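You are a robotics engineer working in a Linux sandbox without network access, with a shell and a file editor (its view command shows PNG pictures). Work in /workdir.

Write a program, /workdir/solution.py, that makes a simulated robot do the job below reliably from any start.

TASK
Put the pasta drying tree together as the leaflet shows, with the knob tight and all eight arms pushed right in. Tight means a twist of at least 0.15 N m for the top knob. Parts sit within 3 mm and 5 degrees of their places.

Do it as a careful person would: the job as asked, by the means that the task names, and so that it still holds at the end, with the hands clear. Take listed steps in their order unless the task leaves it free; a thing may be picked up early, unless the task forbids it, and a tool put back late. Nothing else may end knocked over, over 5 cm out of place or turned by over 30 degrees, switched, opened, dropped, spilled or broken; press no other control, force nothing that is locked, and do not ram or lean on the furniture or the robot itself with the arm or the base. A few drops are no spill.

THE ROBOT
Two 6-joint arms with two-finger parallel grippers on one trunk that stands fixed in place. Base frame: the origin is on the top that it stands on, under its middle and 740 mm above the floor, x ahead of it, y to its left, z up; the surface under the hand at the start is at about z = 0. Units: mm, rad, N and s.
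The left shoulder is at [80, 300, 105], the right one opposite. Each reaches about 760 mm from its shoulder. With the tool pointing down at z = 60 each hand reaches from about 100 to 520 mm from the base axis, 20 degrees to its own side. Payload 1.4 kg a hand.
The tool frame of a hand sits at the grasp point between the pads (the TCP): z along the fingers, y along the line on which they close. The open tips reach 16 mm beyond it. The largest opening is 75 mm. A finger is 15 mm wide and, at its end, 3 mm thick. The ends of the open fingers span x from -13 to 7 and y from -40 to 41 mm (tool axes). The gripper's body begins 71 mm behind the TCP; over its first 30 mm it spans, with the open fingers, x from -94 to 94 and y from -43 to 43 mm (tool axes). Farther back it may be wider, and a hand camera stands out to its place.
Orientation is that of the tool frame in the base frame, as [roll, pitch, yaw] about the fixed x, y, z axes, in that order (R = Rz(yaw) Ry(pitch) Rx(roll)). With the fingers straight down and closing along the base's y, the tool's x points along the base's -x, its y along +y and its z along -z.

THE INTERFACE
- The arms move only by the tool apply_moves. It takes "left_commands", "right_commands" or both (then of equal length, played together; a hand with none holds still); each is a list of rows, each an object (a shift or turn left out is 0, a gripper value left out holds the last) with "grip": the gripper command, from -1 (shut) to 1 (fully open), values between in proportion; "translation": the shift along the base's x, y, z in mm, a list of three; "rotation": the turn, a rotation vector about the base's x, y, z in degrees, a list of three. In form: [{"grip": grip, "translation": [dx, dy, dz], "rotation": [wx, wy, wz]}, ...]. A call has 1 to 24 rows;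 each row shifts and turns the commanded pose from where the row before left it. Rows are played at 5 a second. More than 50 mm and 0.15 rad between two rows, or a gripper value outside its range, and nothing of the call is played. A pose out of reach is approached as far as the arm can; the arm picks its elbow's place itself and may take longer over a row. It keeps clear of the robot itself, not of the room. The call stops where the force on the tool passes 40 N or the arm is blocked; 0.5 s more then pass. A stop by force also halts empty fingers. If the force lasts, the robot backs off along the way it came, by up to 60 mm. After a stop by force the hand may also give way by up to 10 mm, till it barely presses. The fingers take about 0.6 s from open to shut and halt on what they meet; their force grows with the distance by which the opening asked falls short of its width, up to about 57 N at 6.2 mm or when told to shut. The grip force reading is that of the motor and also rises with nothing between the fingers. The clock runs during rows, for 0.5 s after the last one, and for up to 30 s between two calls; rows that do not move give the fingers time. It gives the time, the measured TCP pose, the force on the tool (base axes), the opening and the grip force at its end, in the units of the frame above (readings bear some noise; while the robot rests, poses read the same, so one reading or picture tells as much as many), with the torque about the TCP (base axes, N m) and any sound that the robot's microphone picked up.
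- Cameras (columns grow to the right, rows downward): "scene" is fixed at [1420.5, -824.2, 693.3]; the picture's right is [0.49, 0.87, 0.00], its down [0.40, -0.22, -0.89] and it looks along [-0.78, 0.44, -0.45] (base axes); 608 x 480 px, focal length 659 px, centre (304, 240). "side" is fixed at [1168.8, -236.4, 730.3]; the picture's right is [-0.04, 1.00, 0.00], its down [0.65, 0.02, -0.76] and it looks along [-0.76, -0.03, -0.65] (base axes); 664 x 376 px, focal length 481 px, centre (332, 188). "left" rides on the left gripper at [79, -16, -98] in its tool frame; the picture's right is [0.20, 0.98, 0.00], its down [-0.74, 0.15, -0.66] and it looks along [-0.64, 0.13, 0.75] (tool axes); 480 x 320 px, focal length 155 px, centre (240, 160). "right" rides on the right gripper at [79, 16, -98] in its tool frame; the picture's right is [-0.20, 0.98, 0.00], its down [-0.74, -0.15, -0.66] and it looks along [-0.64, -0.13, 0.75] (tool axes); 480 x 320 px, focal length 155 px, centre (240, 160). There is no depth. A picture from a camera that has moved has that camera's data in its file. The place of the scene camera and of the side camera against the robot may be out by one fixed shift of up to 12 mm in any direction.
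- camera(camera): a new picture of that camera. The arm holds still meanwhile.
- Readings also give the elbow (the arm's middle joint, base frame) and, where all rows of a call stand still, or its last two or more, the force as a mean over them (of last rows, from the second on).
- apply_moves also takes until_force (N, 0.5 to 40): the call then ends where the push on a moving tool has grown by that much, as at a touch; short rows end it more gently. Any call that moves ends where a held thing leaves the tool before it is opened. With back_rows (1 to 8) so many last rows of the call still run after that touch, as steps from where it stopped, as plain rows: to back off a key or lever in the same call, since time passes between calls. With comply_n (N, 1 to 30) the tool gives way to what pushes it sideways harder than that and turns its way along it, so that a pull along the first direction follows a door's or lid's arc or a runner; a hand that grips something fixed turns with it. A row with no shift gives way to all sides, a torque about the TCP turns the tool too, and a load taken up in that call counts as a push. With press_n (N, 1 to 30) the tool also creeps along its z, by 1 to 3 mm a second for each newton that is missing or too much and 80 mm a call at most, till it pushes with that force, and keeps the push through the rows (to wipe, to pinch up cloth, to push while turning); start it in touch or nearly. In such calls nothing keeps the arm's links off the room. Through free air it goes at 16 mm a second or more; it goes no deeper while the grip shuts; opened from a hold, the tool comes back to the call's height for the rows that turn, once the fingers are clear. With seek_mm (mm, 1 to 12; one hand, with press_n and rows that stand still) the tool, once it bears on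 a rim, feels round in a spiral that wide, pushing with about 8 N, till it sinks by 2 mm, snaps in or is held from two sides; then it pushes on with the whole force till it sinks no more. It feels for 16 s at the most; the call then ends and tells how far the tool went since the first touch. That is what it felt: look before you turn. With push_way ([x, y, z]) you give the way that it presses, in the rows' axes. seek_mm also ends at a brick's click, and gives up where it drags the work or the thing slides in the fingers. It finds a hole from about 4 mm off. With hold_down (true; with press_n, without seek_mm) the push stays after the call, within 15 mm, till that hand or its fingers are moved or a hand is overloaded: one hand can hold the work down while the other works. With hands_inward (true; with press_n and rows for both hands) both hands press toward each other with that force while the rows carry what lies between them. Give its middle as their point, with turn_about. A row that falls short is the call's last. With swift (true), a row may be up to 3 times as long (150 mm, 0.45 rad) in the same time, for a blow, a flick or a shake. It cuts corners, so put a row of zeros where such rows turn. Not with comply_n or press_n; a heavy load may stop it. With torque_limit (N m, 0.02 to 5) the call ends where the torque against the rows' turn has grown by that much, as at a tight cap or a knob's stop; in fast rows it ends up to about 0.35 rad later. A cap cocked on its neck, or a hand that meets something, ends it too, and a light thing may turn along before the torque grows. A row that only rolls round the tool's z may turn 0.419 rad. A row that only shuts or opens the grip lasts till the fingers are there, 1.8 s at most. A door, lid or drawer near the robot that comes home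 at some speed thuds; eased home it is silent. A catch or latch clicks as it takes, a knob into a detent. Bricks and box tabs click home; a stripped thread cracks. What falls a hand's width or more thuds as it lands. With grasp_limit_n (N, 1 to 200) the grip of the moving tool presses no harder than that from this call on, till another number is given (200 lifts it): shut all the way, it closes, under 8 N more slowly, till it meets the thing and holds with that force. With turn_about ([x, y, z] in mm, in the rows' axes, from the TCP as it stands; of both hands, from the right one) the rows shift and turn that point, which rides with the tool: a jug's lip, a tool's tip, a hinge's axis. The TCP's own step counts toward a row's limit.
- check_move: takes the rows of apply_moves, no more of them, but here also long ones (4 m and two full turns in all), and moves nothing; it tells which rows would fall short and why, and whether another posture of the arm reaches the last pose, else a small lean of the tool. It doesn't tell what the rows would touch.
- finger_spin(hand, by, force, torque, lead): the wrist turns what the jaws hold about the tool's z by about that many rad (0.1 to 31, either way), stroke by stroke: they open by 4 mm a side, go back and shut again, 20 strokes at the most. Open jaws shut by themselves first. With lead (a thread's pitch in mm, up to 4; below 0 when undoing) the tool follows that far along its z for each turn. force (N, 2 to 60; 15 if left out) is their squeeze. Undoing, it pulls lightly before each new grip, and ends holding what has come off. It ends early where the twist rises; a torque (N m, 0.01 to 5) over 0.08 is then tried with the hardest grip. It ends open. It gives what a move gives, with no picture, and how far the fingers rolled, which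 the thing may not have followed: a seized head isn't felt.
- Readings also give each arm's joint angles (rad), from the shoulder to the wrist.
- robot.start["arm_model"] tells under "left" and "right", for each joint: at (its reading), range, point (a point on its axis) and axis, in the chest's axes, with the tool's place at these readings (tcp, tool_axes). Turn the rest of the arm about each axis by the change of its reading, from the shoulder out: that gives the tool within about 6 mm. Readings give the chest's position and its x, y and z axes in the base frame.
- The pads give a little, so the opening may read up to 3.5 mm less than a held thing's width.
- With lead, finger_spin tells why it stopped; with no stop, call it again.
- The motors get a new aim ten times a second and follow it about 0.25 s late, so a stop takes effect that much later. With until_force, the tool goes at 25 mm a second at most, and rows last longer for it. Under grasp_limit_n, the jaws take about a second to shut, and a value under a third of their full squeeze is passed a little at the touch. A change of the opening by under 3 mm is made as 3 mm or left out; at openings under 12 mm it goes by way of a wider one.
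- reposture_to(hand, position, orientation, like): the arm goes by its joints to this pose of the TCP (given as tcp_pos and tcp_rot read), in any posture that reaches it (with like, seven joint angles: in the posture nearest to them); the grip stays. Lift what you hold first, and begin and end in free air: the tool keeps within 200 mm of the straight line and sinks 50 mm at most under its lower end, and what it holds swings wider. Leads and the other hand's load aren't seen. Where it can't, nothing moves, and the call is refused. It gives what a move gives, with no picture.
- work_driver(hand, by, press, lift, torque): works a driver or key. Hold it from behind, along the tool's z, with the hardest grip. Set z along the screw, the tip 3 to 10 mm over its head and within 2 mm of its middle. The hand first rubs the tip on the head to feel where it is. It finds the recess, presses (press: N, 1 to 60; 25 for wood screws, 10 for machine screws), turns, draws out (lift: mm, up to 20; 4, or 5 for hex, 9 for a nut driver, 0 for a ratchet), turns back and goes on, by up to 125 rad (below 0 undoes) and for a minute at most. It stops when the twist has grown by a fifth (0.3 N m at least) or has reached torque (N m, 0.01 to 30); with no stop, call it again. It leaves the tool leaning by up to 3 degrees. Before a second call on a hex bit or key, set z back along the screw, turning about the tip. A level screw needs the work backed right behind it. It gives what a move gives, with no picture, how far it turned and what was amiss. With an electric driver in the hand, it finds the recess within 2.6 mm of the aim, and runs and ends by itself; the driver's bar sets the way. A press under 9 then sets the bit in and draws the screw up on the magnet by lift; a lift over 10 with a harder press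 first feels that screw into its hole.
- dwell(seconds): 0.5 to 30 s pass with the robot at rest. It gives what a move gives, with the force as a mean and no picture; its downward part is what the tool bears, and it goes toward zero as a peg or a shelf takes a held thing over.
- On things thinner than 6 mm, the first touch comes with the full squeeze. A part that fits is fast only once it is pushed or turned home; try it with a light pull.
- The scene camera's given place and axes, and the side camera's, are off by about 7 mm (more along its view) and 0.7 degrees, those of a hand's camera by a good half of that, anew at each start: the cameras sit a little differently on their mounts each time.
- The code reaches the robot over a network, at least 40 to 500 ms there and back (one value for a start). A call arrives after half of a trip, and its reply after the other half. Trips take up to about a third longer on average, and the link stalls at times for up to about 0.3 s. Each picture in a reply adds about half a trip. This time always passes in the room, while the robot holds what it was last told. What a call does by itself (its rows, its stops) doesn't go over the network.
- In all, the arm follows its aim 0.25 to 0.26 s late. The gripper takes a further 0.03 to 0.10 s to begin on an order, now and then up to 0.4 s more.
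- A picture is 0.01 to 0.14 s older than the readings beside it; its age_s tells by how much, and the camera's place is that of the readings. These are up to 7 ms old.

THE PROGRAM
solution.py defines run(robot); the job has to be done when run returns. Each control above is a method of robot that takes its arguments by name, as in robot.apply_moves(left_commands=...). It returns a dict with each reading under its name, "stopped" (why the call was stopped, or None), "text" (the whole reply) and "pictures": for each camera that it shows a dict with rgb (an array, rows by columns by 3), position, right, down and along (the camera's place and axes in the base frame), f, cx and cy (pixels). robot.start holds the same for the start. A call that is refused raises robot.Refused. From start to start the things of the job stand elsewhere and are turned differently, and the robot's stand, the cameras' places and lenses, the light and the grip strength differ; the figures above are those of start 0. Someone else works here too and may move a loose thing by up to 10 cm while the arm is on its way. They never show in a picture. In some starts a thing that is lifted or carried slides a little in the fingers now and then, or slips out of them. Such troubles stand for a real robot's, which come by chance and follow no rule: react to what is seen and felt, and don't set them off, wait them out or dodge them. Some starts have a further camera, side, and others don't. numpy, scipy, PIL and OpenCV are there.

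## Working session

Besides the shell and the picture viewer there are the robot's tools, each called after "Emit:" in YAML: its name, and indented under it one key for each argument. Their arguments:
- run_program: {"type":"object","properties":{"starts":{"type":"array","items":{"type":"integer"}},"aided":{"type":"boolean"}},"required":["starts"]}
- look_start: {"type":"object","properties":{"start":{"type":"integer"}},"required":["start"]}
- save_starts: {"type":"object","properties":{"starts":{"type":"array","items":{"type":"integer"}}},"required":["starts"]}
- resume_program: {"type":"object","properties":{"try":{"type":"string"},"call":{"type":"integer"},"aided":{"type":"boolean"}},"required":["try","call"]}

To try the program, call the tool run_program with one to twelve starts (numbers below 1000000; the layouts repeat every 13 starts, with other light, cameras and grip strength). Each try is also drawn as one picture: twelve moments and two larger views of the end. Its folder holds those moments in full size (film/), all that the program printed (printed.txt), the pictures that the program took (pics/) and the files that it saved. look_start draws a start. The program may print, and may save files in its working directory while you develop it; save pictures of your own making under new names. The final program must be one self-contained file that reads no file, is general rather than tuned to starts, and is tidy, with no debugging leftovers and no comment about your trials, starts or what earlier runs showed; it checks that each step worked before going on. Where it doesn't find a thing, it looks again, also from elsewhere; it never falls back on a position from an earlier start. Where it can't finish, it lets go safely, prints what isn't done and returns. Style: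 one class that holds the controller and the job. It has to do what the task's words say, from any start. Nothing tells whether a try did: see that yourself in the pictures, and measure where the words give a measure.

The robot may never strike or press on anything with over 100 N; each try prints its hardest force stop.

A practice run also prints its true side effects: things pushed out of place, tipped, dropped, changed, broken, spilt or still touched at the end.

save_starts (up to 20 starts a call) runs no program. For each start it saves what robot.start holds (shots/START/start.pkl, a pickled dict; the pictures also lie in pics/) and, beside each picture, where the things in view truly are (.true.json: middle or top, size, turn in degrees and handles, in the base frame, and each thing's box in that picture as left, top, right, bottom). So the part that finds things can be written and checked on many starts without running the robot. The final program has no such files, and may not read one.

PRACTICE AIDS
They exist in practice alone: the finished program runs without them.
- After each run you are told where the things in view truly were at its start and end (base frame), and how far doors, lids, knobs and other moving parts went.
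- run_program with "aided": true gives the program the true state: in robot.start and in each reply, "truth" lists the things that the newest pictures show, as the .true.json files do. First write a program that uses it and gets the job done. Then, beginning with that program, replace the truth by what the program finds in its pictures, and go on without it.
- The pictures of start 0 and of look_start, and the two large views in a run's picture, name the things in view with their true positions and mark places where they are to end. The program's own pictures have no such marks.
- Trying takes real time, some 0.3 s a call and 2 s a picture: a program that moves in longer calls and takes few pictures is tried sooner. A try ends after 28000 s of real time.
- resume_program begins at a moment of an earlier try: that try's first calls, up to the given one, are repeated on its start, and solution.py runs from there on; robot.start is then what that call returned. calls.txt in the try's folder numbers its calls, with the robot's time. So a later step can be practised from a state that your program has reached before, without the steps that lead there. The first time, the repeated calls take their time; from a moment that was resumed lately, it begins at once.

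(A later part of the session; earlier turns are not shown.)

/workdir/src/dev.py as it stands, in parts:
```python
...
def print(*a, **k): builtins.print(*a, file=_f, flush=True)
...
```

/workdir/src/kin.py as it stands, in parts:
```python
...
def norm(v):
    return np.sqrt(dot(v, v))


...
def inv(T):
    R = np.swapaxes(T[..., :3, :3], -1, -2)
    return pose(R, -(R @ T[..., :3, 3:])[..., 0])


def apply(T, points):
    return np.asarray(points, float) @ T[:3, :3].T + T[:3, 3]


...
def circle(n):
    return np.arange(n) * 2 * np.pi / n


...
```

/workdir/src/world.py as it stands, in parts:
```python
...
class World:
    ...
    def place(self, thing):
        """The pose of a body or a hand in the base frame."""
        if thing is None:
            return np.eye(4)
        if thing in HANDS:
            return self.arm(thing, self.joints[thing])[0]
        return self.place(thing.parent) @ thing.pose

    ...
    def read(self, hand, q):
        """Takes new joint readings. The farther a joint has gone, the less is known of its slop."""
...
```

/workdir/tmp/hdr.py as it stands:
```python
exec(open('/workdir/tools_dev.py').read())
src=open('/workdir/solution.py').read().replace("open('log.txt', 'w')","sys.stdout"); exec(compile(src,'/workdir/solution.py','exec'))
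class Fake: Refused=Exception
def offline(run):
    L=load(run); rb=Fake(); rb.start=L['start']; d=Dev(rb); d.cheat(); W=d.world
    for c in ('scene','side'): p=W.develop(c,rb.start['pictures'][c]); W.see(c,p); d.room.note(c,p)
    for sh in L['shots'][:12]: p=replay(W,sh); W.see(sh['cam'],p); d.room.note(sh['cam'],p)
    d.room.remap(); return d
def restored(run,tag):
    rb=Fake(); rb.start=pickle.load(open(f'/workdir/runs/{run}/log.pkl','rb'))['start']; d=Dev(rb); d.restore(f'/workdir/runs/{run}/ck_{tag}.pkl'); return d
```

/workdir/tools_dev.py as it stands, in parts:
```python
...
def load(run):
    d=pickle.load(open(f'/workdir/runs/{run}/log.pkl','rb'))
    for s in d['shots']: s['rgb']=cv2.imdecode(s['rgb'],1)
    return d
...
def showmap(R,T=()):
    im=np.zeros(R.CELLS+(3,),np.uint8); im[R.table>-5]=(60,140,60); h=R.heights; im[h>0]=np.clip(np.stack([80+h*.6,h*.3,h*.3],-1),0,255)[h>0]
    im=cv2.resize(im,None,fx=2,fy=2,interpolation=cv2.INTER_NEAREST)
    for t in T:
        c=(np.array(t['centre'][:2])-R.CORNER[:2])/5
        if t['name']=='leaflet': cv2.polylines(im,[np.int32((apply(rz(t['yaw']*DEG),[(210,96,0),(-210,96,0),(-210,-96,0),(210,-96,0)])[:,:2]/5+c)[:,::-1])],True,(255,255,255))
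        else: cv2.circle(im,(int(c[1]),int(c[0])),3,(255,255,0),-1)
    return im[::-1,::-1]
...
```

Emit:
run_program:
  starts: [52,54,55,57,58,59,60,61,62,63]

```text
start 52: the program ran to its end; ended at 2833 s after 1124 calls; force stops 0; side effects: none; picture: runs/043_start52/film.png
truly, at the start (base frame, mm): lower cross foot middle [310.0, -325.0, 15.0], turned 78.0 degrees; upper cross foot middle [256.0, -39.0, 15.0], turned -86.0 degrees; pasta tree post middle [519.0, -335.0, 14.0], turned 142.0 degrees; pale hub middle [407.0, -185.0, 13.0], turned -136.0 degrees; drying arm middle [671.0, -428.0, 18.0], turned 138.0 degrees; drying arm middle [647.0, -406.0, 18.0], turned 138.0 degrees; drying arm middle [624.0, -384.0, 18.0], turned 138.0 degrees; drying arm middle [600.0, -363.0, 18.0], turned 138.0 degrees; dark hub middle [547.0, -530.0, 13.0], turned -1.0 degrees; drying arm middle [153.0, 82.0, 18.0], turned 144.0 degrees; drying arm middle [128.0, 101.0, 18.0], turned 144.0 degrees; drying arm middle [102.0, 120.0, 18.0], turned 144.0 degrees; drying arm middle [76.0, 139.0, 18.0], turned 144.0 degrees; spacer collar middle [185.0, -179.0, 15.0], turned -51.0 degrees; top knob middle [19.0, 167.0, 18.0], turned -118.0 degrees; leaflet middle [417.0, -652.0, 133.0], turned 136.0 degrees
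truly, at the end (base frame, mm): lower cross foot middle [328.0, -46.0, 15.0], turned 89.0 degrees; upper cross foot middle [328.0, -46.0, 15.0], turned 179.0 degrees; pasta tree post middle [328.0, -46.0, 152.0], turned -1.0 degrees; pale hub middle [328.0, -46.0, 223.0], turned 178.0 degrees; drying arm middle [395.0, -116.0, 275.0], turned 29.0 degrees; drying arm middle [321.0, -143.0, 219.0], turned 173.0 degrees; drying arm middle [262.0, 26.0, 275.0], turned -136.0 degrees; drying arm middle [330.0, 52.0, 219.0], turned -179.0 degrees; dark hub middle [328.0, -45.0, 279.0], turned 134.0 degrees; drying arm middle [231.0, -40.0, 219.0], turned -98.0 degrees; drying arm middle [425.0, -51.0, 219.0], turned 85.0 degrees; drying arm middle [257.0, -111.0, 275.0], turned -52.0 degrees; drying arm middle [398.0, 22.0, 275.0], turned -44.0 degrees; spacer collar middle [328.0, -46.0, 251.0], turned -36.0 degrees; top knob middle [328.0, -46.0, 309.0], turned -177.0 degrees; leaflet middle [417.0, -652.0, 133.0], turned 136.0 degrees

start 54: the program ran to its end; ended at 2284 s after 997 calls; force stops 0; side effects: none; picture: runs/043_start54/film.png
truly, at the start (base frame, mm): lower cross foot middle [414.0, -303.0, 15.0], turned -148.0 degrees; upper cross foot middle [302.0, -120.0, 15.0], turned -38.0 degrees; pasta tree post middle [482.0, -373.0, 14.0], turned 130.0 degrees; pale hub middle [473.0, -527.0, 13.0], turned -131.0 degrees; drying arm middle [693.0, -433.0, 18.0], turned 148.0 degrees; drying arm middle [666.0, -416.0, 18.0], turned 148.0 degrees; drying arm middle [638.0, -399.0, 18.0], turned 148.0 degrees; drying arm middle [611.0, -382.0, 18.0], turned 148.0 degrees; dark hub middle [554.0, -598.0, 13.0], turned 165.0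 degrees; drying arm middle [212.0, 57.0, 18.0], turned 149.0 degrees; drying arm middle [185.0, 74.0, 18.0], turned 149.0 degrees; drying arm middle [157.0, 90.0, 18.0], turned 149.0 degrees; drying arm middle [130.0, 107.0, 18.0], turned 149.0 degrees; spacer collar middle [144.0, -168.0, 15.0], turned 134.0 degrees; top knob middle [23.0, 139.0, 18.0], turned -42.0 degrees; dowel rest middle [653.0, -408.0, 8.0], turned -122.0 degrees
truly, at the end (base frame, mm): lower cross foot middle [299.0, -103.0, 15.0], turned -94.0 degrees; upper cross foot middle [299.0, -103.0, 15.0], turned 176.0 degrees; pasta tree post middle [299.0, -103.0, 152.0], turned -4.0 degrees; pale hub middle [299.0, -103.0, 223.0], turned -94.0 degrees; drying arm middle [236.0, -30.0, 276.0], turned -161.0 degrees; drying arm middle [364.0, -176.0, 275.0], turned -141.0 degrees; drying arm middle [396.0, -110.0, 219.0], turned 73.0 degrees; drying arm middle [303.0, -6.0, 219.0], turned -179.0 degrees; dark hub middle [299.0, -103.0, 279.0], turned -139.0 degrees; drying arm middle [292.0, -200.0, 219.0], turned 162.0 degrees; drying arm middle [202.0, -100.0, 219.0], turned -91.0 degrees; drying arm middle [226.0, -168.0, 275.0], turned 127.0 degrees; drying arm middle [373.0, -40.0, 275.0], turned 135.0 degrees; spacer collar middle [299.0, -105.0, 251.0], turned 152.0 degrees; top knob middle [299.0, -103.0, 309.0], turned -125.0 degrees; leaflet middle [371.0, -711.0, 133.0], turned 145.0 degrees

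start 55: the program ran to its end; ended at 2261 s after 1069 calls; force stops 0; side effects: none; picture: runs/043_start55/film.png
truly, at the start (base frame, mm): lower cross foot middle [392.0, -301.0, 15.0], turned 78.0 degrees; upper cross foot middle [130.0, -145.0, 15.0], turned 129.0 degrees; pasta tree post middle [532.0, -355.0, 14.0], turned 131.0 degrees; pale hub middle [550.0, -455.0, 13.0], turned 141.0 degrees; drying arm middle [703.0, -411.0, 18.0], turned 140.0 degrees; drying arm middle [679.0, -390.0, 18.0], turned 140.0 degrees; drying arm middle [655.0, -369.0, 18.0], turned 140.0 degrees; drying arm middle [630.0, -349.0, 18.0], turned 140.0 degrees; dark hub middle [502.0, -559.0, 13.0], turned 147.0 degrees; drying arm middle [228.0, 17.0, 18.0], turned 126.0 degrees; drying arm middle [209.0, 43.0, 18.0], turned 126.0 degrees; drying arm middle [191.0, 69.0, 18.0], turned 126.0 degrees; drying arm middle [172.0, 94.0, 18.0], turned 126.0 degrees; spacer collar middle [424.0, -38.0, 15.0], turned 12.0 degrees; top knob middle [69.0, 130.0, 18.0], turned 41.0 degrees; dowel rest middle [667.0, -380.0, 8.0], turned -130.0 degrees
truly, at the end (base frame, mm): lower cross foot middle [432.0, -192.0, 15.0], turned -48.0 degrees; upper cross foot middle [432.0, -192.0, 15.0], turned 42.0 degrees; pasta tree post middle [432.0, -192.0, 152.0], turned -138.0 degrees; pale hub middle [432.0, -192.0, 223.0], turned -138.0 degrees; drying arm middle [498.0, -263.0, 219.0], turned -123.0 degrees; drying arm middle [509.0, -130.0, 219.0], turned 129.0 degrees; drying arm middle [529.0, -201.0, 275.0], turned -82.0 degrees; drying arm middle [366.0, -121.0, 219.0], turned -151.0 degrees; dark hub middle [432.0, -192.0, 279.0], turned 177.0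 degrees; drying arm middle [360.0, -258.0, 219.0], turned 117.0 degrees; drying arm middle [426.0, -289.0, 275.0], turned -4.0 degrees; drying arm middle [438.0, -95.0, 276.0], turned -168.0 degrees; drying arm middle [335.0, -188.0, 276.0], turned -97.0 degrees; spacer collar middle [432.0, -193.0, 251.0], turned 32.0 degrees; top knob middle [432.0, -192.0, 309.0], turned -51.0 degrees; leaflet middle [318.0, -703.0, 133.0], turned 135.0 degrees

start 57: the program ran to its end; ended at 2105 s after 938 calls; force stops 0; side effects: none; picture: runs/043_start57/film.png
truly, at the start (base frame, mm): lower cross foot middle [159.0, -134.0, 15.0], turned 69.0 degrees; upper cross foot middle [387.0, -218.0, 15.0], turned 129.0 degrees; pasta tree post middle [480.0, -370.0, 14.0], turned 138.0 degrees; pale hub middle [291.0, -331.0, 13.0], turned 162.0 degrees; drying arm middle [711.0, -409.0, 18.0], turned 155.0 degrees; drying arm middle [682.0, -396.0, 18.0], turned 155.0 degrees; drying arm middle [653.0, -382.0, 18.0], turned 155.0 degrees; drying arm middle [624.0, -369.0, 18.0], turned 155.0 degrees; dark hub middle [527.0, -455.0, 13.0], turned 129.0 degrees; drying arm middle [187.0, 98.0, 18.0], turned 160.0 degrees; drying arm middle [156.0, 109.0, 18.0], turned 160.0 degrees; drying arm middle [126.0, 120.0, 18.0], turned 160.0 degrees; drying arm middle [96.0, 131.0, 18.0], turned 160.0 degrees; spacer collar middle [259.0, -200.0, 15.0], turned -31.0 degrees; top knob middle [-44.0, 142.0, 18.0], turned 1.0 degrees; leaflet middle [283.0, -582.0, 133.0], turned 136.0 degrees
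truly, at the end (base frame, mm): lower cross foot middle [336.0, -59.0, 15.0], turned -16.0 degrees; upper cross foot middle [337.0, -59.0, 15.0], turned -106.0 degrees; pasta tree post middle [337.0, -59.0, 152.0], turned -106.0 degrees; pale hub middle [337.0, -59.0, 223.0], turned -107.0 degrees; drying arm middle [292.0, 27.0, 276.0], turned -175.0 degrees; drying arm middle [380.0, -145.0, 275.0], turned -154.0 degrees; drying arm middle [429.0, -89.0, 219.0], turned -93.0 degrees; drying arm middle [244.0, -29.0, 219.0], turned 74.0 degrees; dark hub middle [337.0, -59.0, 279.0], turned -153.0 degrees; drying arm middle [367.0, 34.0, 219.0], turned 163.0 degrees; drying arm middle [309.0, -152.0, 219.0], turned 150.0 degrees; drying arm middle [251.0, -105.0, 275.0], turned 116.0 degrees; drying arm middle [422.0, -13.0, 275.0], turned -57.0 degrees; spacer collar middle [336.0, -59.0, 251.0], turned -90.0 degrees; top knob middle [337.0, -59.0, 309.0], turned -176.0 degrees; leaflet middle [283.0, -582.0, 133.0], turned 136.0 degrees

start 58: the program ran to its end; ended at 2062 s after 672 calls; force stops 0; side effects: none; picture: runs/043_start58/film.png
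truly, at the start (base frame, mm): lower cross foot middle [330.0, -207.0, 15.0], turned 65.0 degrees; upper cross foot middle [175.0, -54.0, 15.0], turned 46.0 degrees; pasta tree post middle [540.0, -335.0, 14.0], turned 132.0 degrees; pale hub middle [426.0, -310.0, 13.0], turned 37.0 degrees; drying arm middle [698.0, -412.0, 18.0], turned 122.0 degrees; drying arm middle [681.0, -385.0, 18.0], turned 122.0 degrees; drying arm middle [664.0, -358.0, 18.0], turned 122.0 degrees; drying arm middle [647.0, -331.0, 18.0], turned 122.0 degrees; dark hub middle [476.0, -547.0, 13.0], turned 38.0 degrees; drying arm middle [178.0, 42.0, 18.0], turned 129.0 degrees; drying arm middle [158.0, 66.0, 18.0], turned 129.0 degrees; drying arm middle [138.0, 91.0, 18.0], turned 129.0 degrees; drying arm middle [117.0, 116.0, 18.0], turned 129.0 degrees; spacer collar middle [38.0, 131.0, 15.0], turned 86.0 degrees; top knob middle [-146.0, 61.0, 18.0], turned -102.0 degrees; dowel rest middle [673.0, -372.0, 8.0], turned -148.0 degrees
truly, at the end (base frame, mm): lower cross foot middle [302.0, -96.0, 15.0], turned 75.0 degrees; upper cross foot middle [302.0, -96.0, 15.0], turned -15.0 degrees; pasta tree post middle [302.0, -96.0, 152.0], turned -105.0 degrees; pale hub middle [302.0, -96.0, 223.0], turned 165.0 degrees; drying arm middle [698.0, -412.0, 18.0], turned 122.0 degrees; drying arm middle [681.0, -385.0, 18.0], turned 122.0 degrees; drying arm middle [664.0, -358.0, 18.0], turned 122.0 degrees; drying arm middle [647.0, -331.0, 18.0], turned 122.0 degrees; dark hub middle [302.0, -96.0, 279.0], turned 119.0 degrees; drying arm middle [178.0, 42.0, 18.0], turned 129.0 degrees; drying arm middle [158.0, 66.0, 18.0], turned 129.0 degrees; drying arm middle [138.0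, 91.0, 18.0], turned 129.0 degrees; drying arm middle [117.0, 116.0, 18.0], turned 129.0 degrees; spacer collar middle [301.0, -96.0, 251.0], turned -13.0 degrees; top knob middle [-146.0, 61.0, 18.0], turned -102.0 degrees; leaflet middle [250.0, -625.0, 133.0], turned 134.0 degrees

start 59: the program ran to its end; ended at 2678 s after 1180 calls; force stops 0; side effects: none; picture: runs/043_start59/film.png
truly, at the start (base frame, mm): lower cross foot middle [275.0, -326.0, 15.0], turned 51.0 degrees; upper cross foot middle [322.0, -97.0, 15.0], turned -121.0 degrees; pasta tree post middle [437.0, -324.0, 14.0], turned 147.0 degrees; pale hub middle [586.0, -190.0, 13.0], turned 31.0 degrees; drying arm middle [642.0, -375.0, 18.0], turned 146.0 degrees; drying arm middle [616.0, -358.0, 18.0], turned 146.0 degrees; drying arm middle [589.0, -340.0, 18.0], turned 146.0 degrees; drying arm middle [562.0, -322.0, 18.0], turned 146.0 degrees; dark hub middle [690.0, -505.0, 13.0], turned -110.0 degrees; drying arm middle [240.0, 6.0, 18.0], turned 123.0 degrees; drying arm middle [222.0, 33.0, 18.0], turned 123.0 degrees; drying arm middle [205.0, 60.0, 18.0], turned 123.0 degrees; drying arm middle [188.0, 87.0, 18.0], turned 123.0 degrees; spacer collar middle [47.0, -74.0, 15.0], turned 118.0 degrees; top knob middle [120.0, 169.0, 18.0], turned -82.0 degrees; dowel rest middle [603.0, -349.0, 8.0], turned -124.0 degrees
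truly, at the end (base frame, mm): lower cross foot middle [382.0, -113.0, 15.0], turned 59.0 degrees; upper cross foot middle [382.0, -113.0, 15.0], turned 149.0 degrees; pasta tree post middle [382.0, -113.0, 152.0], turned -121.0 degrees; pale hub middle [382.0, -113.0, 223.0], turned 59.0 degrees; drying arm middle [358.0, -19.0, 276.0], turned -164.0 degrees; drying arm middle [477.0, -90.0, 276.0], turned 99.0 degrees; drying arm middle [405.0, -207.0, 275.0], turned 9.0 degrees; drying arm middle [299.0, -63.0, 219.0], turned 60.0 degrees; dark hub middle [382.0, -113.0, 279.0], turned -76.0 degrees; drying arm middle [464.0, -167.0, 219.0], turned 52.0 degrees; drying arm middle [434.0, -31.0, 219.0], turned -31.0 degrees; drying arm middle [289.0, -140.0, 275.0], turned 105.0 degrees; drying arm middle [331.0, -196.0, 219.0], turned -36.0 degrees; spacer collar middle [383.0, -113.0, 251.0], turned 16.0 degrees; top knob middle [382.0, -113.0, 309.0], turned -140.0 degrees; leaflet middle [383.0, -708.0, 133.0], turned 136.0 degrees

start 60: the program ran to its end; ended at 2382 s after 1084 calls; force stops 0; side effects: none; picture: runs/043_start60/film.png
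truly, at the start (base frame, mm): lower cross foot middle [248.0, -430.0, 15.0], turned -5.0 degrees; upper cross foot middle [268.0, -98.0, 15.0], turned -128.0 degrees; pasta tree post middle [239.0, -550.0, 14.0], turned 90.0 degrees; pale hub middle [195.0, -791.0, 13.0], turned -20.0 degrees; drying arm middle [310.0, -722.0, 18.0], turned 84.0 degrees; drying arm middle [313.0, -691.0, 18.0], turned 84.0 degrees; drying arm middle [316.0, -659.0, 18.0], turned 84.0 degrees; drying arm middle [320.0, -627.0, 18.0], turned 84.0 degrees; dark hub middle [85.0, -714.0, 13.0], turned -92.0 degrees; drying arm middle [293.0, 43.0, 18.0], turned 93.0 degrees; drying arm middle [292.0, 75.0, 18.0], turned 93.0 degrees; drying arm middle [290.0, 107.0, 18.0], turned 93.0 degrees; drying arm middle [289.0, 139.0, 18.0], turned 93.0 degrees; spacer collar middle [210.0, -280.0, 15.0], turned -161.0 degrees; top knob middle [91.0, 145.0, 18.0], turned -81.0 degrees; dowel rest middle [291.0, 90.0, 8.0], turned -177.0 degrees
truly, at the end (base frame, mm): lower cross foot middle [350.0, -136.0, 15.0], turned 40.0 degrees; upper cross foot middle [350.0, -136.0, 15.0], turned 130.0 degrees; pasta tree post middle [350.0, -136.0, 152.0], turned -50.0 degrees; pale hub middle [350.0, -136.0, 223.0], turned 130.0 degrees; drying arm middle [359.0, -39.0, 275.0], turned 179.0 degrees; drying arm middle [447.0, -145.0, 276.0], turned 83.0 degrees; drying arm middle [412.0, -212.0, 219.0], turned 35.0 degrees; drying arm middle [341.0, -233.0, 275.0], turned -10.0 degrees; dark hub middle [350.0, -136.0, 279.0], turned -5.0 degrees; drying arm middle [425.0, -75.0, 219.0], turned 131.0 degrees; drying arm middle [285.0, -64.0, 219.0], turned -124.0 degrees; drying arm middle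 [253.0, -128.0, 275.0], turned -108.0 degrees; drying arm middle [276.0, -199.0, 219.0], turned -52.0 degrees; spacer collar middle [350.0, -136.0, 251.0], turned -50.0 degrees; top knob middle [350.0, -136.0, 309.0], turned -166.0 degrees

start 61: the program ran to its end; ended at 2705 s after 1304 calls; force stops 0; side effects: tree arm8 is still touched; picture: runs/043_start61/film.png
truly, at the start (base frame, mm): lower cross foot middle [276.0, -209.0, 15.0], turned 128.0 degrees; upper cross foot middle [223.0, -43.0, 15.0], turned -177.0 degrees; pasta tree post middle [249.0, -535.0, 14.0], turned 93.0 degrees; pale hub middle [57.0, -655.0, 13.0], turned 137.0 degrees; drying arm middle [273.0, -705.0, 18.0], turned 106.0 degrees; drying arm middle [264.0, -674.0, 18.0], turned 106.0 degrees; drying arm middle [255.0, -643.0, 18.0], turned 106.0 degrees; drying arm middle [246.0, -613.0, 18.0], turned 106.0 degrees; dark hub middle [206.0, -441.0, 13.0], turned -51.0 degrees; drying arm middle [285.0, 33.0, 18.0], turned 71.0 degrees; drying arm middle [295.0, 64.0, 18.0], turned 71.0 degrees; drying arm middle [306.0, 94.0, 18.0], turned 71.0 degrees; drying arm middle [316.0, 124.0, 18.0], turned 71.0 degrees; spacer collar middle [75.0, 51.0, 15.0], turned 22.0 degrees; top knob middle [124.0, 190.0, 18.0], turned 4.0 degrees; dowel rest middle [300.0, 78.0, 8.0], turned 161.0 degrees
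truly, at the end (base frame, mm): lower cross foot middle [284.0, -152.0, 15.0], turned -161.0 degrees; upper cross foot middle [284.0, -152.0, 15.0], turned 109.0 degrees; pasta tree post middle [283.0, -151.0, 152.0], turned -73.0 degrees; pale hub middle [283.0, -150.0, 223.0], turned -74.0 degrees; drying arm middle [273.0, -705.0, 18.0], turned 106.0 degrees; drying arm middle [264.0, -674.0, 18.0], turned 106.0 degrees; drying arm middle [309.0, -244.0, 220.0], turned -168.0 degrees; dark hub middle [282.0, -149.0, 279.0], turned 61.0 degrees; drying arm middle [188.0, -175.0, 219.0], turned -78.0 degrees; drying arm middle [375.0, -119.0, 220.0], turned 113.0 degrees; drying arm middle [140.0, 88.0, 6.0], turned -12.0 degrees; drying arm middle [231.0, -233.0, 283.0], turned -16.0 degrees; spacer collar middle [281.0, -150.0, 251.0], turned -116.0 degrees; top knob middle [282.0, -149.0, 310.0], turned -77.0 degrees

start 62: the program ran to its end; ended at 2300 s after 1043 calls; force stops 0; side effects: none; picture: runs/043_start62/film.png
truly, at the start (base frame, mm): lower cross foot middle [321.0, -165.0, 15.0], turned 42.0 degrees; upper cross foot middle [207.0, -52.0, 15.0], turned -111.0 degrees; pasta tree post middle [498.0, -334.0, 14.0], turned 129.0 degrees; pale hub middle [427.0, -262.0, 13.0], turned 176.0 degrees; drying arm middle [737.0, -423.0, 18.0], turned 149.0 degrees; drying arm middle [709.0, -407.0, 18.0], turned 149.0 degrees; drying arm middle [682.0, -390.0, 18.0], turned 149.0 degrees; drying arm middle [654.0, -374.0, 18.0], turned 149.0 degrees; dark hub middle [588.0, -515.0, 13.0], turned -64.0 degrees; drying arm middle [190.0, 103.0, 18.0], turned 138.0 degrees; drying arm middle [167.0, 125.0, 18.0],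 turned 138.0 degrees; drying arm middle [143.0, 146.0, 18.0], turned 138.0 degrees; drying arm middle [119.0, 168.0, 18.0], turned 138.0 degrees; spacer collar middle [99.0, -8.0, 15.0], turned -31.0 degrees; top knob middle [-51.0, 122.0, 18.0], turned -76.0 degrees; leaflet middle [358.0, -617.0, 133.0], turned 130.0 degrees
truly, at the end (base frame, mm): lower cross foot middle [319.0, -78.0, 15.0], turned 82.0 degrees; upper cross foot middle [319.0, -78.0, 15.0], turned 172.0 degrees; pasta tree post middle [319.0, -78.0, 152.0], turned -98.0 degrees; pale hub middle [319.0, -78.0, 223.0], turned 171.0 degrees; drying arm middle [398.0, -21.0, 276.0], turned -48.0 degrees; drying arm middle [260.0, 0.0, 275.0], turned -156.0 degrees; drying arm middle [375.0, -157.0, 275.0], turned -147.0 degrees; drying arm middle [334.0, 18.0, 219.0], turned 172.0 degrees; dark hub middle [319.0, -78.0, 279.0], turned 35.0 degrees; drying arm middle [222.0, -65.0, 219.0], turned -101.0 degrees; drying arm middle [299.0, -174.0, 219.0], turned 163.0 degrees; drying arm middle [239.0, -134.0, 275.0], turned -59.0 degrees; drying arm middle [414.0, -96.0, 219.0], turned 74.0 degrees; spacer collar middle [319.0, -76.0, 251.0], turned -108.0 degrees; top knob middle [319.0, -78.0, 309.0], turned 178.0 degrees; leaflet middle [358.0, -617.0, 133.0], turned 130.0 degrees

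start 63: the program ran to its end; ended at 2265 s after 949 calls; force stops 0; side effects: none; picture: runs/043_start63/film.png
truly, at the start (base frame, mm): lower cross foot middle [429.0, -132.0, 15.0], turned 138.0 degrees; upper cross foot middle [245.0, -229.0, 15.0], turned 36.0 degrees; pasta tree post middle [520.0, -358.0, 14.0], turned 127.0 degrees; pale hub middle [379.0, -335.0, 13.0], turned -47.0 degrees; drying arm middle [711.0, -489.0, 18.0], turned 117.0 degrees; drying arm middle [697.0, -460.0, 18.0], turned 117.0 degrees; drying arm middle [682.0, -432.0, 18.0], turned 117.0 degrees; drying arm middle [668.0, -403.0, 18.0], turned 117.0 degrees; dark hub middle [602.0, -642.0, 13.0], turned 57.0 degrees; drying arm middle [200.0, 62.0, 18.0], turned 116.0 degrees; drying arm middle [186.0, 91.0, 18.0], turned 116.0 degrees; drying arm middle [172.0, 119.0, 18.0], turned 116.0 degrees; drying arm middle [158.0, 148.0, 18.0], turned 116.0 degrees; spacer collar middle [128.0, -167.0, 15.0], turned 131.0 degrees; dowel rest middle [179.0, 104.0, 8.0], turned -154.0 degrees; dowel rest middle [690.0, -447.0, 8.0], turned -153.0 degrees
truly, at the end (base frame, mm): lower cross foot middle [310.0, -91.0, 15.0], turned 163.0 degrees; upper cross foot middle [310.0, -91.0, 15.0], turned 73.0 degrees; pasta tree post middle [310.0, -91.0, 152.0], turned -107.0 degrees; pale hub middle [310.0, -91.0, 223.0], turned -17.0 degrees; drying arm middle [266.0, -4.0, 276.0], turned -154.0 degrees; drying arm middle [397.0, -47.0, 275.0], turned 103.0 degrees; drying arm middle [352.0, -179.0, 275.0], turned 11.0 degrees; drying arm middle [402.0, -122.0, 219.0], turned -95.0 degrees; dark hub middle [310.0, -91.0, 279.0], turned 118.0 degrees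; drying arm middle [216.0, -65.0, 219.0], turned 61.0 degrees; drying arm middle [282.0, -184.0, 219.0], turned -21.0 degrees; drying arm middle [224.0, -136.0, 276.0], turned -68.0 degrees; drying arm middle [342.0, 2.0, 219.0], turned -15.0 degrees; spacer collar middle [312.0, -91.0, 251.0], turned 163.0 degrees; top knob middle [310.0, -91.0, 309.0], turned 134.0 degrees; leaflet middle [360.0, -663.0, 133.0], turned 137.0 degrees
```

```bash
cd /workdir; cat sm; ./sm 043 2>&1 | cut -c1-420
```

```text
#!/bin/bash
# sm RUNNUMBER [starts] : failures and other notable lines
n=$1; shift
for d in $(if [ $# = 0 ]; then ls -d /workdir/runs/${n}_start* | sort -V; else for s in "$@"; do echo /workdir/runs/${n}_start$s; done; fi); do
echo "=== $(basename $d) $(grep -o 'END.*' $d/log.txt)"; awk '/STEP/{st=$0; sub(/.*STEP /,"",st)} /FAILURE|  \| |Error|Not done|event.*found/{ if ($0 ~ /event/ && st ~ /look over/) next; print st " :: " $0}' $d/log.txt | sed 's/  */ /g; s/np.float64//g' | cut -c1-${W:-170} | uniq | head -${N:-14}
done
=== 043_start52 END wall 4191 robot 3800 cpu 278
=== 043_start54 END wall 3436 robot 3182 cpu 182
fit the dark hub 1 :: [292 #95 t=634] event scene found dark hub 0.93 True [ 625.89 -657.86 13. ]
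fit the dark hub 1 :: [293 #96 t=634] FAILURE the dark hub doesn't show
=== 043_start55 END wall 3712 robot 3229 cpu 347
fit the collar 1 :: [165 #55 t=352] event right found collar 0.93 True [441.07 -81.08 15. ]
fit the collar 1 :: [166 #56 t=352] FAILURE the collar has moved
push in arm 3 1 :: [684 #169 t=1511] FAILURE there is no free way for the right arm
=== 043_start57 END wall 3242 robot 2909 cpu 253
fit the pale hub 1 :: [139 #47 t=338] FAILURE the pale hub has moved
=== 043_start58 END wall 2945 robot 1721 cpu 1077
fit the knob 1 :: [337 #114 t=735] FAILURE there is no way to grasp the knob
fit the knob 2 :: [384 #134 t=910] FAILURE there is no way to grasp the knob
fit the knob 3 :: [433 #154 t=1097] FAILURE there is no way to grasp the knob
fit the knob 4 :: [479 #174 t=1283] FAILURE there is no way to grasp the knob
fit the knob 5 :: [526 #194 t=1475] FAILURE there is no way to grasp the knob
fit the knob 6 :: [579 #214 t=1672] FAILURE there is no way to grasp the knob
fit the knob 7 :: [626 #234 t=1859] FAILURE there is no way to grasp the knob
fit the knob 8 :: [670 #254 t=2050] FAILURE there is no way to grasp the knob
fit the knob 8 :: Not done: fit the knob, tighten the knob, push in arm 1, push in arm 2, push in arm 3, push in arm 4, push in arm 5, push in arm 6, push in arm 7, push 
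=== 043_start59 END wall 4078 robot 3815 cpu 202
push in arm 6 1 :: [997 #315 t=2290] FAILURE an arm doesn't go right in
=== 043_start60 END wall 3609 robot 3368 cpu 177
fit the upper foot 1 :: [54 #23 t=115] event scene found upper foot 0.96 True [ 209.52 -124.77 15. ]
fit the upper foot 1 :: [55 #24 t=115] FAILURE the upper foot doesn't show
=== 043_start61 END wall 4605 robot 4358 cpu 198
fit the dark hub 1 :: [432 #142 t=850] FAILURE the dark hub doesn't go in
fit the dark hub 2 :: [450 #151 t=877] FAILURE the post has moved
push in arm 3 1 :: [1038 #339 t=2163] FAILURE an arm doesn't go right in
push in arm 6 1 :: | 1213 apply_moves None ['right hand out of reach, approached as far as the arm can: row 11 (row 11: joint 1 at its end (1 is at the shoulder); short b
push in arm 6 1 :: [1213 #401 t=2538] FAILURE a move of the right arm was hindered
push in arm 6 2 :: | 1217 apply_moves None ['right hand out of reach, approached as far as the arm can: row 3 (row 3: joint 6 at its end (1 is at the shoulder); short by 
push in arm 6 2 :: | 1224 apply_moves None ['right hand out of reach, approached as far as the arm can: row 1 (row 1: joint 1, 4, 6 at its end (1 is at the shoulder); sho
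push in arm 6 2 :: [1224 #406 t=2555] FAILURE a move of the right arm was hindered
push in arm 6 3 :: | 1227 apply_moves None ['right hand out of reach, approached as far as the arm can: row 1 (row 1: joint 4, 6 at its end (1 is at the shoulder); short 
push in arm 6 3 :: | 1235 apply_moves None ['right hand out of reach, approached as far as the arm can: row 1 (row 1: joint 1, 4, 6 at its end (1 is at the shoulder); sho
push in arm 6 3 :: [1235 #411 t=2572] FAILURE a move of the right arm was hindered
push in arm 6 4 :: | 1239 apply_moves None ['right hand out of reach, approached as far as the arm can: row 1 (row 1: joint 4, 6 at its end (1 is at the shoulder); short 
push in arm 6 4 :: | 1247 apply_moves None ['right hand out of reach, approached as far as the arm can: row 1 (row 1: joint 4, 6 at its end (1 is at the shoulder); short 
push in arm 6 4 :: [1247 #416 t=2595] FAILURE a move of the right arm was hindered
=== 043_start62 END wall 3823 robot 3340 cpu 331
fit the upper foot 1 :: [54 #23 t=110] event scene found upper foot 0.93 True [247.72 40.35 15. ]
fit the upper foot 1 :: [55 #24 t=110] FAILURE the upper foot doesn't show
=== 043_start63 END wall 3644 robot 3163 cpu 346
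```

```bash
cd /workdir && grep -n "STEP fit the knob 1" runs/043_start58/log.txt; awk '/STEP fit the knob 1/{p=1} p' runs/043_start58/log.txt | cut -c1-200 | head -90
```

```text
102:[301 #98 t=580] STEP fit the knob 1
[301 #98 t=580] STEP fit the knob 1
[301 #98 t=580] FETCH knob direct inf left detour inf (inf, 'left', array([ 531.01, -465.56,   13.49]))
[309 #102 t=620] FETCH knob direct inf left detour inf (inf, 'left', array([ 487.24, -288.98,    0.  ]))
[320 #106 t=658] FETCH knob direct inf left detour inf (inf, 'left', array([ 369.93, -286.51,   13.49]))
[328 #110 t=697] FETCH knob direct inf left detour inf (inf, 'left', array([ 327.94, -423.19,    0.  ]))
[337 #114 t=735] FAILURE there is no way to grasp the knob
[337 #114 t=735] STEP fit the knob 2
[345 #118 t=749] FETCH knob direct inf left detour inf (inf, 'left', array([ 545.49, -515.03,   35.  ]))
[354 #122 t=791] FETCH knob direct inf left detour inf (inf, 'left', array([ 497.07, -200.94,   13.49]))
[365 #126 t=829] FETCH knob direct inf left detour inf (inf, 'left', array([487.92, -82.2 ,  13.49]))
[375 #130 t=866] FETCH knob direct inf left detour inf (inf, 'left', array([ 497.08, -533.35,    0.  ]))
[384 #134 t=910] FAILURE there is no way to grasp the knob
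[384 #134 t=910] STEP fit the knob 3
[392 #138 t=921] FETCH knob direct inf left detour inf (inf, 'left', array([ 417.14, -419.8 ,   35.  ]))
[404 #142 t=973] FETCH knob direct inf left detour inf (inf, 'left', array([ 629.29, -515.51,   13.49]))
[413 #146 t=1012] FETCH knob direct inf left detour inf (inf, 'left', array([ 599.18, -192.33,   13.49]))
[422 #150 t=1055] FETCH knob direct inf left detour inf (inf, 'left', array([ 512.88, -147.38,    0.  ]))
[433 #154 t=1097] FAILURE there is no way to grasp the knob
[433 #154 t=1097] STEP fit the knob 4
[441 #158 t=1108] FETCH knob direct inf left detour inf (inf, 'left', array([ 530.33, -261.09,   13.49]))
[451 #162 t=1153] FETCH knob direct inf left detour inf (inf, 'left', array([ 475.43, -439.35,   13.49]))
[459 #166 t=1196] FETCH knob direct inf left detour inf (inf, 'left', array([ 502.98, -260.46,   35.  ]))
[468 #170 t=1240] FETCH knob direct inf left detour inf (inf, 'left', array([ 515.94, -304.99,   35.  ]))
[479 #174 t=1283] FAILURE there is no way to grasp the knob
[479 #174 t=1283] STEP fit the knob 5
[487 #178 t=1295] FETCH knob direct inf left detour inf (inf, 'left', array([ 469.45, -561.55,   35.  ]))
[499 #182 t=1347] FETCH knob direct inf left detour inf (inf, 'left', array([ 518.36, -593.33,   35.  ]))
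[509 #186 t=1390] FETCH knob direct inf left detour inf (inf, 'left', array([ 466.77, -597.06,   35.  ]))
[517 #190 t=1432] FETCH knob direct inf left detour inf (inf, 'left', array([ 529.13, -152.1 ,   13.49]))
[526 #194 t=1475] FAILURE there is no way to grasp the knob
[526 #194 t=1475] STEP fit the knob 6
[535 #198 t=1488] FETCH knob direct inf left detour inf (inf, 'left', array([ 493.36, -148.11,   35.  ]))
[547 #202 t=1530] FETCH knob direct inf left detour inf (inf, 'left', array([ 556.45, -587.06,   35.  ]))
[560 #206 t=1582] FETCH knob direct inf left detour inf (inf, 'left', array([ 453.9 , -394.08,   35.  ]))
[570 #210 t=1625] FETCH knob direct inf left detour inf (inf, 'left', array([ 380.83, -313.63,    0.  ]))
[579 #214 t=1672] FAILURE there is no way to grasp the knob
[579 #214 t=1672] STEP fit the knob 7
[586 #218 t=1684] FETCH knob direct inf left detour inf (inf, 'left', array([ 329.07, -351.34,   13.49]))
[596 #222 t=1729] FETCH knob direct inf left detour inf (inf, 'left', array([ 306.98, -338.95,   35.  ]))
[606 #226 t=1772] FETCH knob direct inf left detour inf (inf, 'left', array([ 551.92, -630.71,    0.  ]))
[617 #230 t=1815] FETCH knob direct inf left detour inf (inf, 'left', array([ 456.67, -609.53,   13.49]))
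[626 #234 t=1859] FAILURE there is no way to grasp the knob
[626 #234 t=1859] STEP fit the knob 8
[634 #238 t=1874] FETCH knob direct inf left detour inf (inf, 'left', array([ 515.42, -460.45,   13.49]))
[642 #242 t=1920] FETCH knob direct inf left detour inf (inf, 'left', array([ 329.82, -398.32,   35.  ]))
[652 #246 t=1962] FETCH knob direct inf left detour inf (inf, 'left', array([ 534.58, -438.3 ,    0.  ]))
[662 #250 t=2007] FETCH knob direct inf left detour inf (inf, 'left', array([ 134.92, -124.91,   35.  ]))
[670 #254 t=2050] FAILURE there is no way to grasp the knob
Not done: fit the knob, tighten the knob, push in arm 1, push in arm 2, push in arm 3, push in arm 4, push in arm 5, push in arm 6, push in arm 7, push in arm 8, check the arms. At the last try there 
[672 #254 t=2062] END wall 2945 robot 1721 cpu 1077
```

```bash
cd /workdir && cat tmp/k2.py; cat > tmp/p1.py <<'E'
exec(open('/workdir/tmp/hdr.py').read())
ims=[]
for RUN,ck in (('043_start58',301),('043_start58',384),('043_start58',626),('042_start90',None),('039_start32',None),('041_start45',None)):
    import glob,re
    if ck is None: ck=max(int(re.findall(r'ck_(\d+)',f)[0]) for f in glob.glob(f'runs/{RUN}/ck_*'))
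    d=restored(RUN,ck); W=d.world; k=W.part['knob']; print(RUN,ck,k.found,W.place(k)[:3,3],W.place(k)[2,:3])
    im=np.ascontiguousarray(showmap(d.room,[dict(name='k',centre=(-146,61))])); ims.append(cv2.resize(im,None,fx=1.3,fy=1.3,interpolation=0))
    c=np.rint((np.array([-146,61])-d.room.CORNER[:2])/10).astype(int)
    if RUN.startswith('043'): print(d.room.heights[c[0]-12:c[0]+13:2,c[1]-14:c[1]+15:2].astype(int))
cv2.imwrite('tmp/m.png',np.vstack([np.hstack(ims[:3]),np.hstack(ims[3:])]))
E
./py tmp/p1.py
```

```text
import sys
exec(open('/workdir/tmp/hdr.py').read())
run,ck,name=sys.argv[1:4]
d=restored(run,ck); W=d.world; R=d.room; part=W.part[name]
print('place',W.place(part)[:3,3], W.place(part)[:3,:3].round(2).tolist(), 'wall',R.wall)
for b in W.parts:
    if b.name=='rack': print('rack',W.place(b)[:3,3],np.arctan2(*W.place(b)[1::-1,0])/DEG)
poses,widths,costs,_=part.shape.grasps
tools=(W.place(part)@part.shape.symmetries[:,None]@poses)
wid=np.tile(widths,len(tools)); tools=tools.reshape(-1,4,4)
for hand in HANDS:
    way=d.way_out(part)
    q=ik(hand,np.array([tools,tools@shift(z=-58),moved(tools,way)]))
    lee=leeway(W.rough_readings(hand,fk(hand,q))).min(0)/DEG
    ok=lee>3
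    print(hand,len(tools),'reachable',ok.sum())
    if not ok.any():
        print('best leeway',np.nanmax(lee)); continue
    rooms=np.array([R.rooms(hand,st[ok],hand_balls(hand,d.gape(58)),R.scene([part])) for st in q])
    o=np.argsort(-rooms.min((0,2)))[:8]
    for i in o: print(rooms[:,i,0].round(1),rooms[:,i,1].round(1), (q[0][ok][i]/DEG).round(), lee[ok][i].round(), wid[ok][i], tools[ok][i][:3,2].round(2))
    print('hand only'); o=np.argsort(-rooms[:,:,0].min(0))[:5]
    for i in o: print(rooms[:,i,0].round(1),rooms[:,i,1].round(1), (q[0][ok][i]/DEG).round(), lee[ok][i].round(), wid[ok][i], tools[ok][i][:3,2].round(2))
print(R.leaflet_fit)
043_start58 301 True [-145.91   60.04    0.16] [0. 0. 1.]
[[290 290 290 290 290 290 290 290 290 290   0   0   0   0   0]
 [290 290 290 290 290 290 290 290 290 290   0   0   0   0   0]
 [290 290 290 290 290 290 290 290 290 290   0   0   0   0   0]
 [290 290 290 290 290 290 290 290 290 290   0   0   0   0   0]
 [290 290 290 290 290 290 290 290 290 290   0   0   0   0   0]
 [290 290 290 290 290 290 290 290 290 290   0   0   0   0   0]
 [290 290 290 290 290 290 290 290 290 290   0   0   0   0   0]
 [290 290 290 290 290 290 290 290 290 290   0   0   0   0   0]
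 [290 290 290 290 290 290 290 290 290 290   0   0   0   0   0]
 [290 290 290 290 290 290 290 290 290 290   0   0   0   0   0]
 [  0 290 290   0   0   0 290 290 290 290   0   0   0   0   0]
 [  0   0   0   0   0   0   0 290 290   0   0   0   0   0   0]
 [  0   0   0   0   0   0   0   0 290   0   0   0   0   0   0]]
043_start58 384 True [-144.74   59.08    0.11] [-0.  0.  1.]
[[290 290 290 290 290 290 120   0   0   0   0   0   0   0   0]
 [290 290 290 290 290 240 180 160   0   0   0   0   0   0   0]
 [290 290 290 290 290 200 260 260   0   0   0   0   0   0   0]
 [290 290 290 290 290 220 290 290   0   0   0   0   0   0   0]
 [290 290 290 290 290 240 290 290   0   0   0   0   0   0   0]
 [290 290 290 290 290 260 290 290   0   0   0   0   0   0   0]
 [290 290 290 290 290 260 290   0   0   0   0   0   0   0   0]
 [290 290 290 290 280 280 280   0   0   0   0   0   0   0   0]
 [290 290 290 290 280 280   0   0   0   0   0   0   0   0   0]
 [290 290 290 290 260   0   0   0   0   0   0   0   0   0   0]
 [  0   0   0   0   0   0   0   0   0   0   0   0   0   0   0]
 [  0   0   0   0   0   0   0   0   0   0   0   0   0   0   0]
 [  0   0   0   0   0   0   0   0   0   0   0   0   0   0   0]]
043_start58 626 True [-144.77   58.62   -0.05] [-0.  0.  1.]
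[[290 290 290 290 290 290 200 200   0   0   0   0   0   0   0]
 [290 290 290 290 290 240 220 220   0   0   0   0   0   0   0]
 [290 290 290 290 290 260 260 260   0   0   0   0   0   0   0]
 [290 290 290 290 290 280 290 290   0   0   0   0   0   0   0]
 [290 290 290 290 290 280 290 290   0   0   0   0   0   0   0]
 [290 290 290 290 290 290 290 290   0   0   0   0   0   0   0]
 [290 290 290 290 290 290 290   0   0   0   0   0   0   0   0]
 [290 290 290 290 290 290 290   0   0   0   0   0   0   0   0]
 [290 290 290 290 290 290   0   0   0   0   0   0   0   0   0]
 [290 290 290 290 280   0   0   0   0   0   0   0   0   0   0]
 [  0   0   0   0   0   0   0   0   0   0   0   0   0   0   0]
 [  0   0   0   0   0   0   0   0   0   0   0   0   0   0   0]
 [  0   0   0   0   0   0   0   0   0   0   0   0   0   0   0]]
042_start90 1640 True [ 429.17 -146.94  294.03] [-0.   -0.01  1.  ]
039_start32 971 True [ 306.42 -104.3   293.71] [0. 0. 1.]
041_start45 323 True [-144.89   60.26   -0.13] [0. 0. 1.]
```

View /workdir/tmp/m.png

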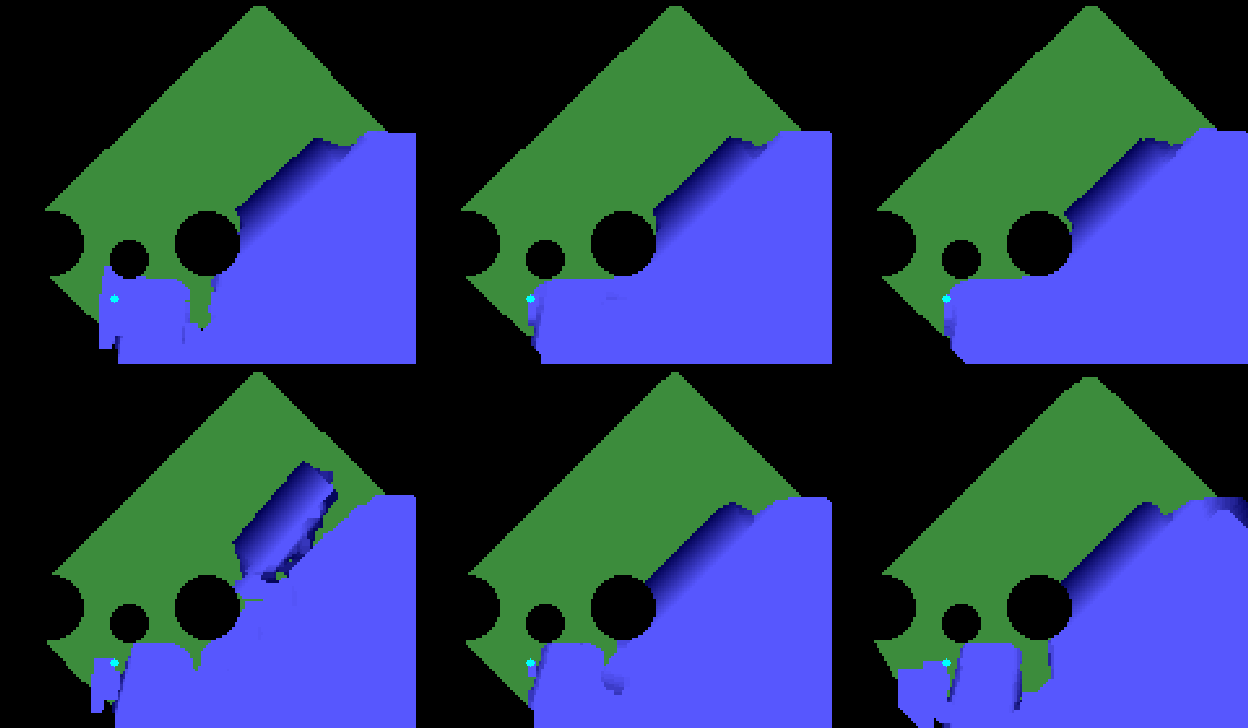

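```bash
cd /workdir && cat > tmp/p2.py <<'E'
exec(open('/workdir/tmp/hdr.py').read())
RUN='043_start58'; d=restored(RUN,384); W=d.world; R=d.room; L=load(RUN)
print(len(R.views),[v[0] for v in R.views])
hv=[v for v in R.views if v[1] is not None]; ims=[]
for s in L['shots'][98:114]:
    v=min(hv,key=lambda v:norm(v[1]-s['joints'][s['cam']])+(v[0]!=s['cam'])); 
    print(s['n'],s['cam'],s['camera'][:3,3].round(),end='; ')
    k=np.array([(0,0,0),(0,0,255),(0,200,255),(0,200,0)],np.uint8)[v[4]]
    im=s['rgb'].copy()
    for p,c in (((-146,40,0),(255,0,0)),((-146,40,150),(255,0,255)),((-146,40,280),(255,255,0))):
        x=apply(inv(s['camera']),np.array(p,float))
        if x[2]>20:
            for a in (im,k): cv2.circle(a,tuple(int(u) for u in v[3]+v[2]*x[:2]/x[2]),4,c,-1)
    ims.append(np.hstack([im,k]))
cv2.imwrite('tmp/m.png',cv2.resize(np.vstack([np.hstack(ims[i:i+2]) for i in range(0,8,2)]),None,fx=.75,fy=.75))
E
./py tmp/p2.py
```

```text
46 ['scene', 'side', 'scene', 'side', 'right', 'right', 'right', 'right', 'right', 'right', 'left', 'left', 'left', 'left', 'left', 'left', 'left', 'left', 'left', 'left', 'left', 'left', 'left', 'left', 'left', 'left', 'left', 'left', 'left', 'left', 'left', 'left', 'left', 'left', 'left', 'left', 'left', 'left', 'left', 'left', 'left', 'left', 'left', 'left', 'left', 'left']
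303 left [ 52. 159. 265.]
305 left [ 42. 178. 274.]
307 left [ 49. 124. 274.]
309 left [ 67.  66. 252.]
312 left [-70.  58. 293.]
315 left [-92. 127. 255.]
317 left [-162.  177.  256.]
320 left [-113.  134.  288.]
322 left [-38.  70. 250.]
324 left [-76. 108. 254.]
326 left [-136.  150.  291.]
328 left [-66. 106. 256.]
330 left [-69.  98. 304.]
332 left [-113.  205.  238.]
334 left [-106.  200.  229.]
337 left [-55. 130. 245.]
```

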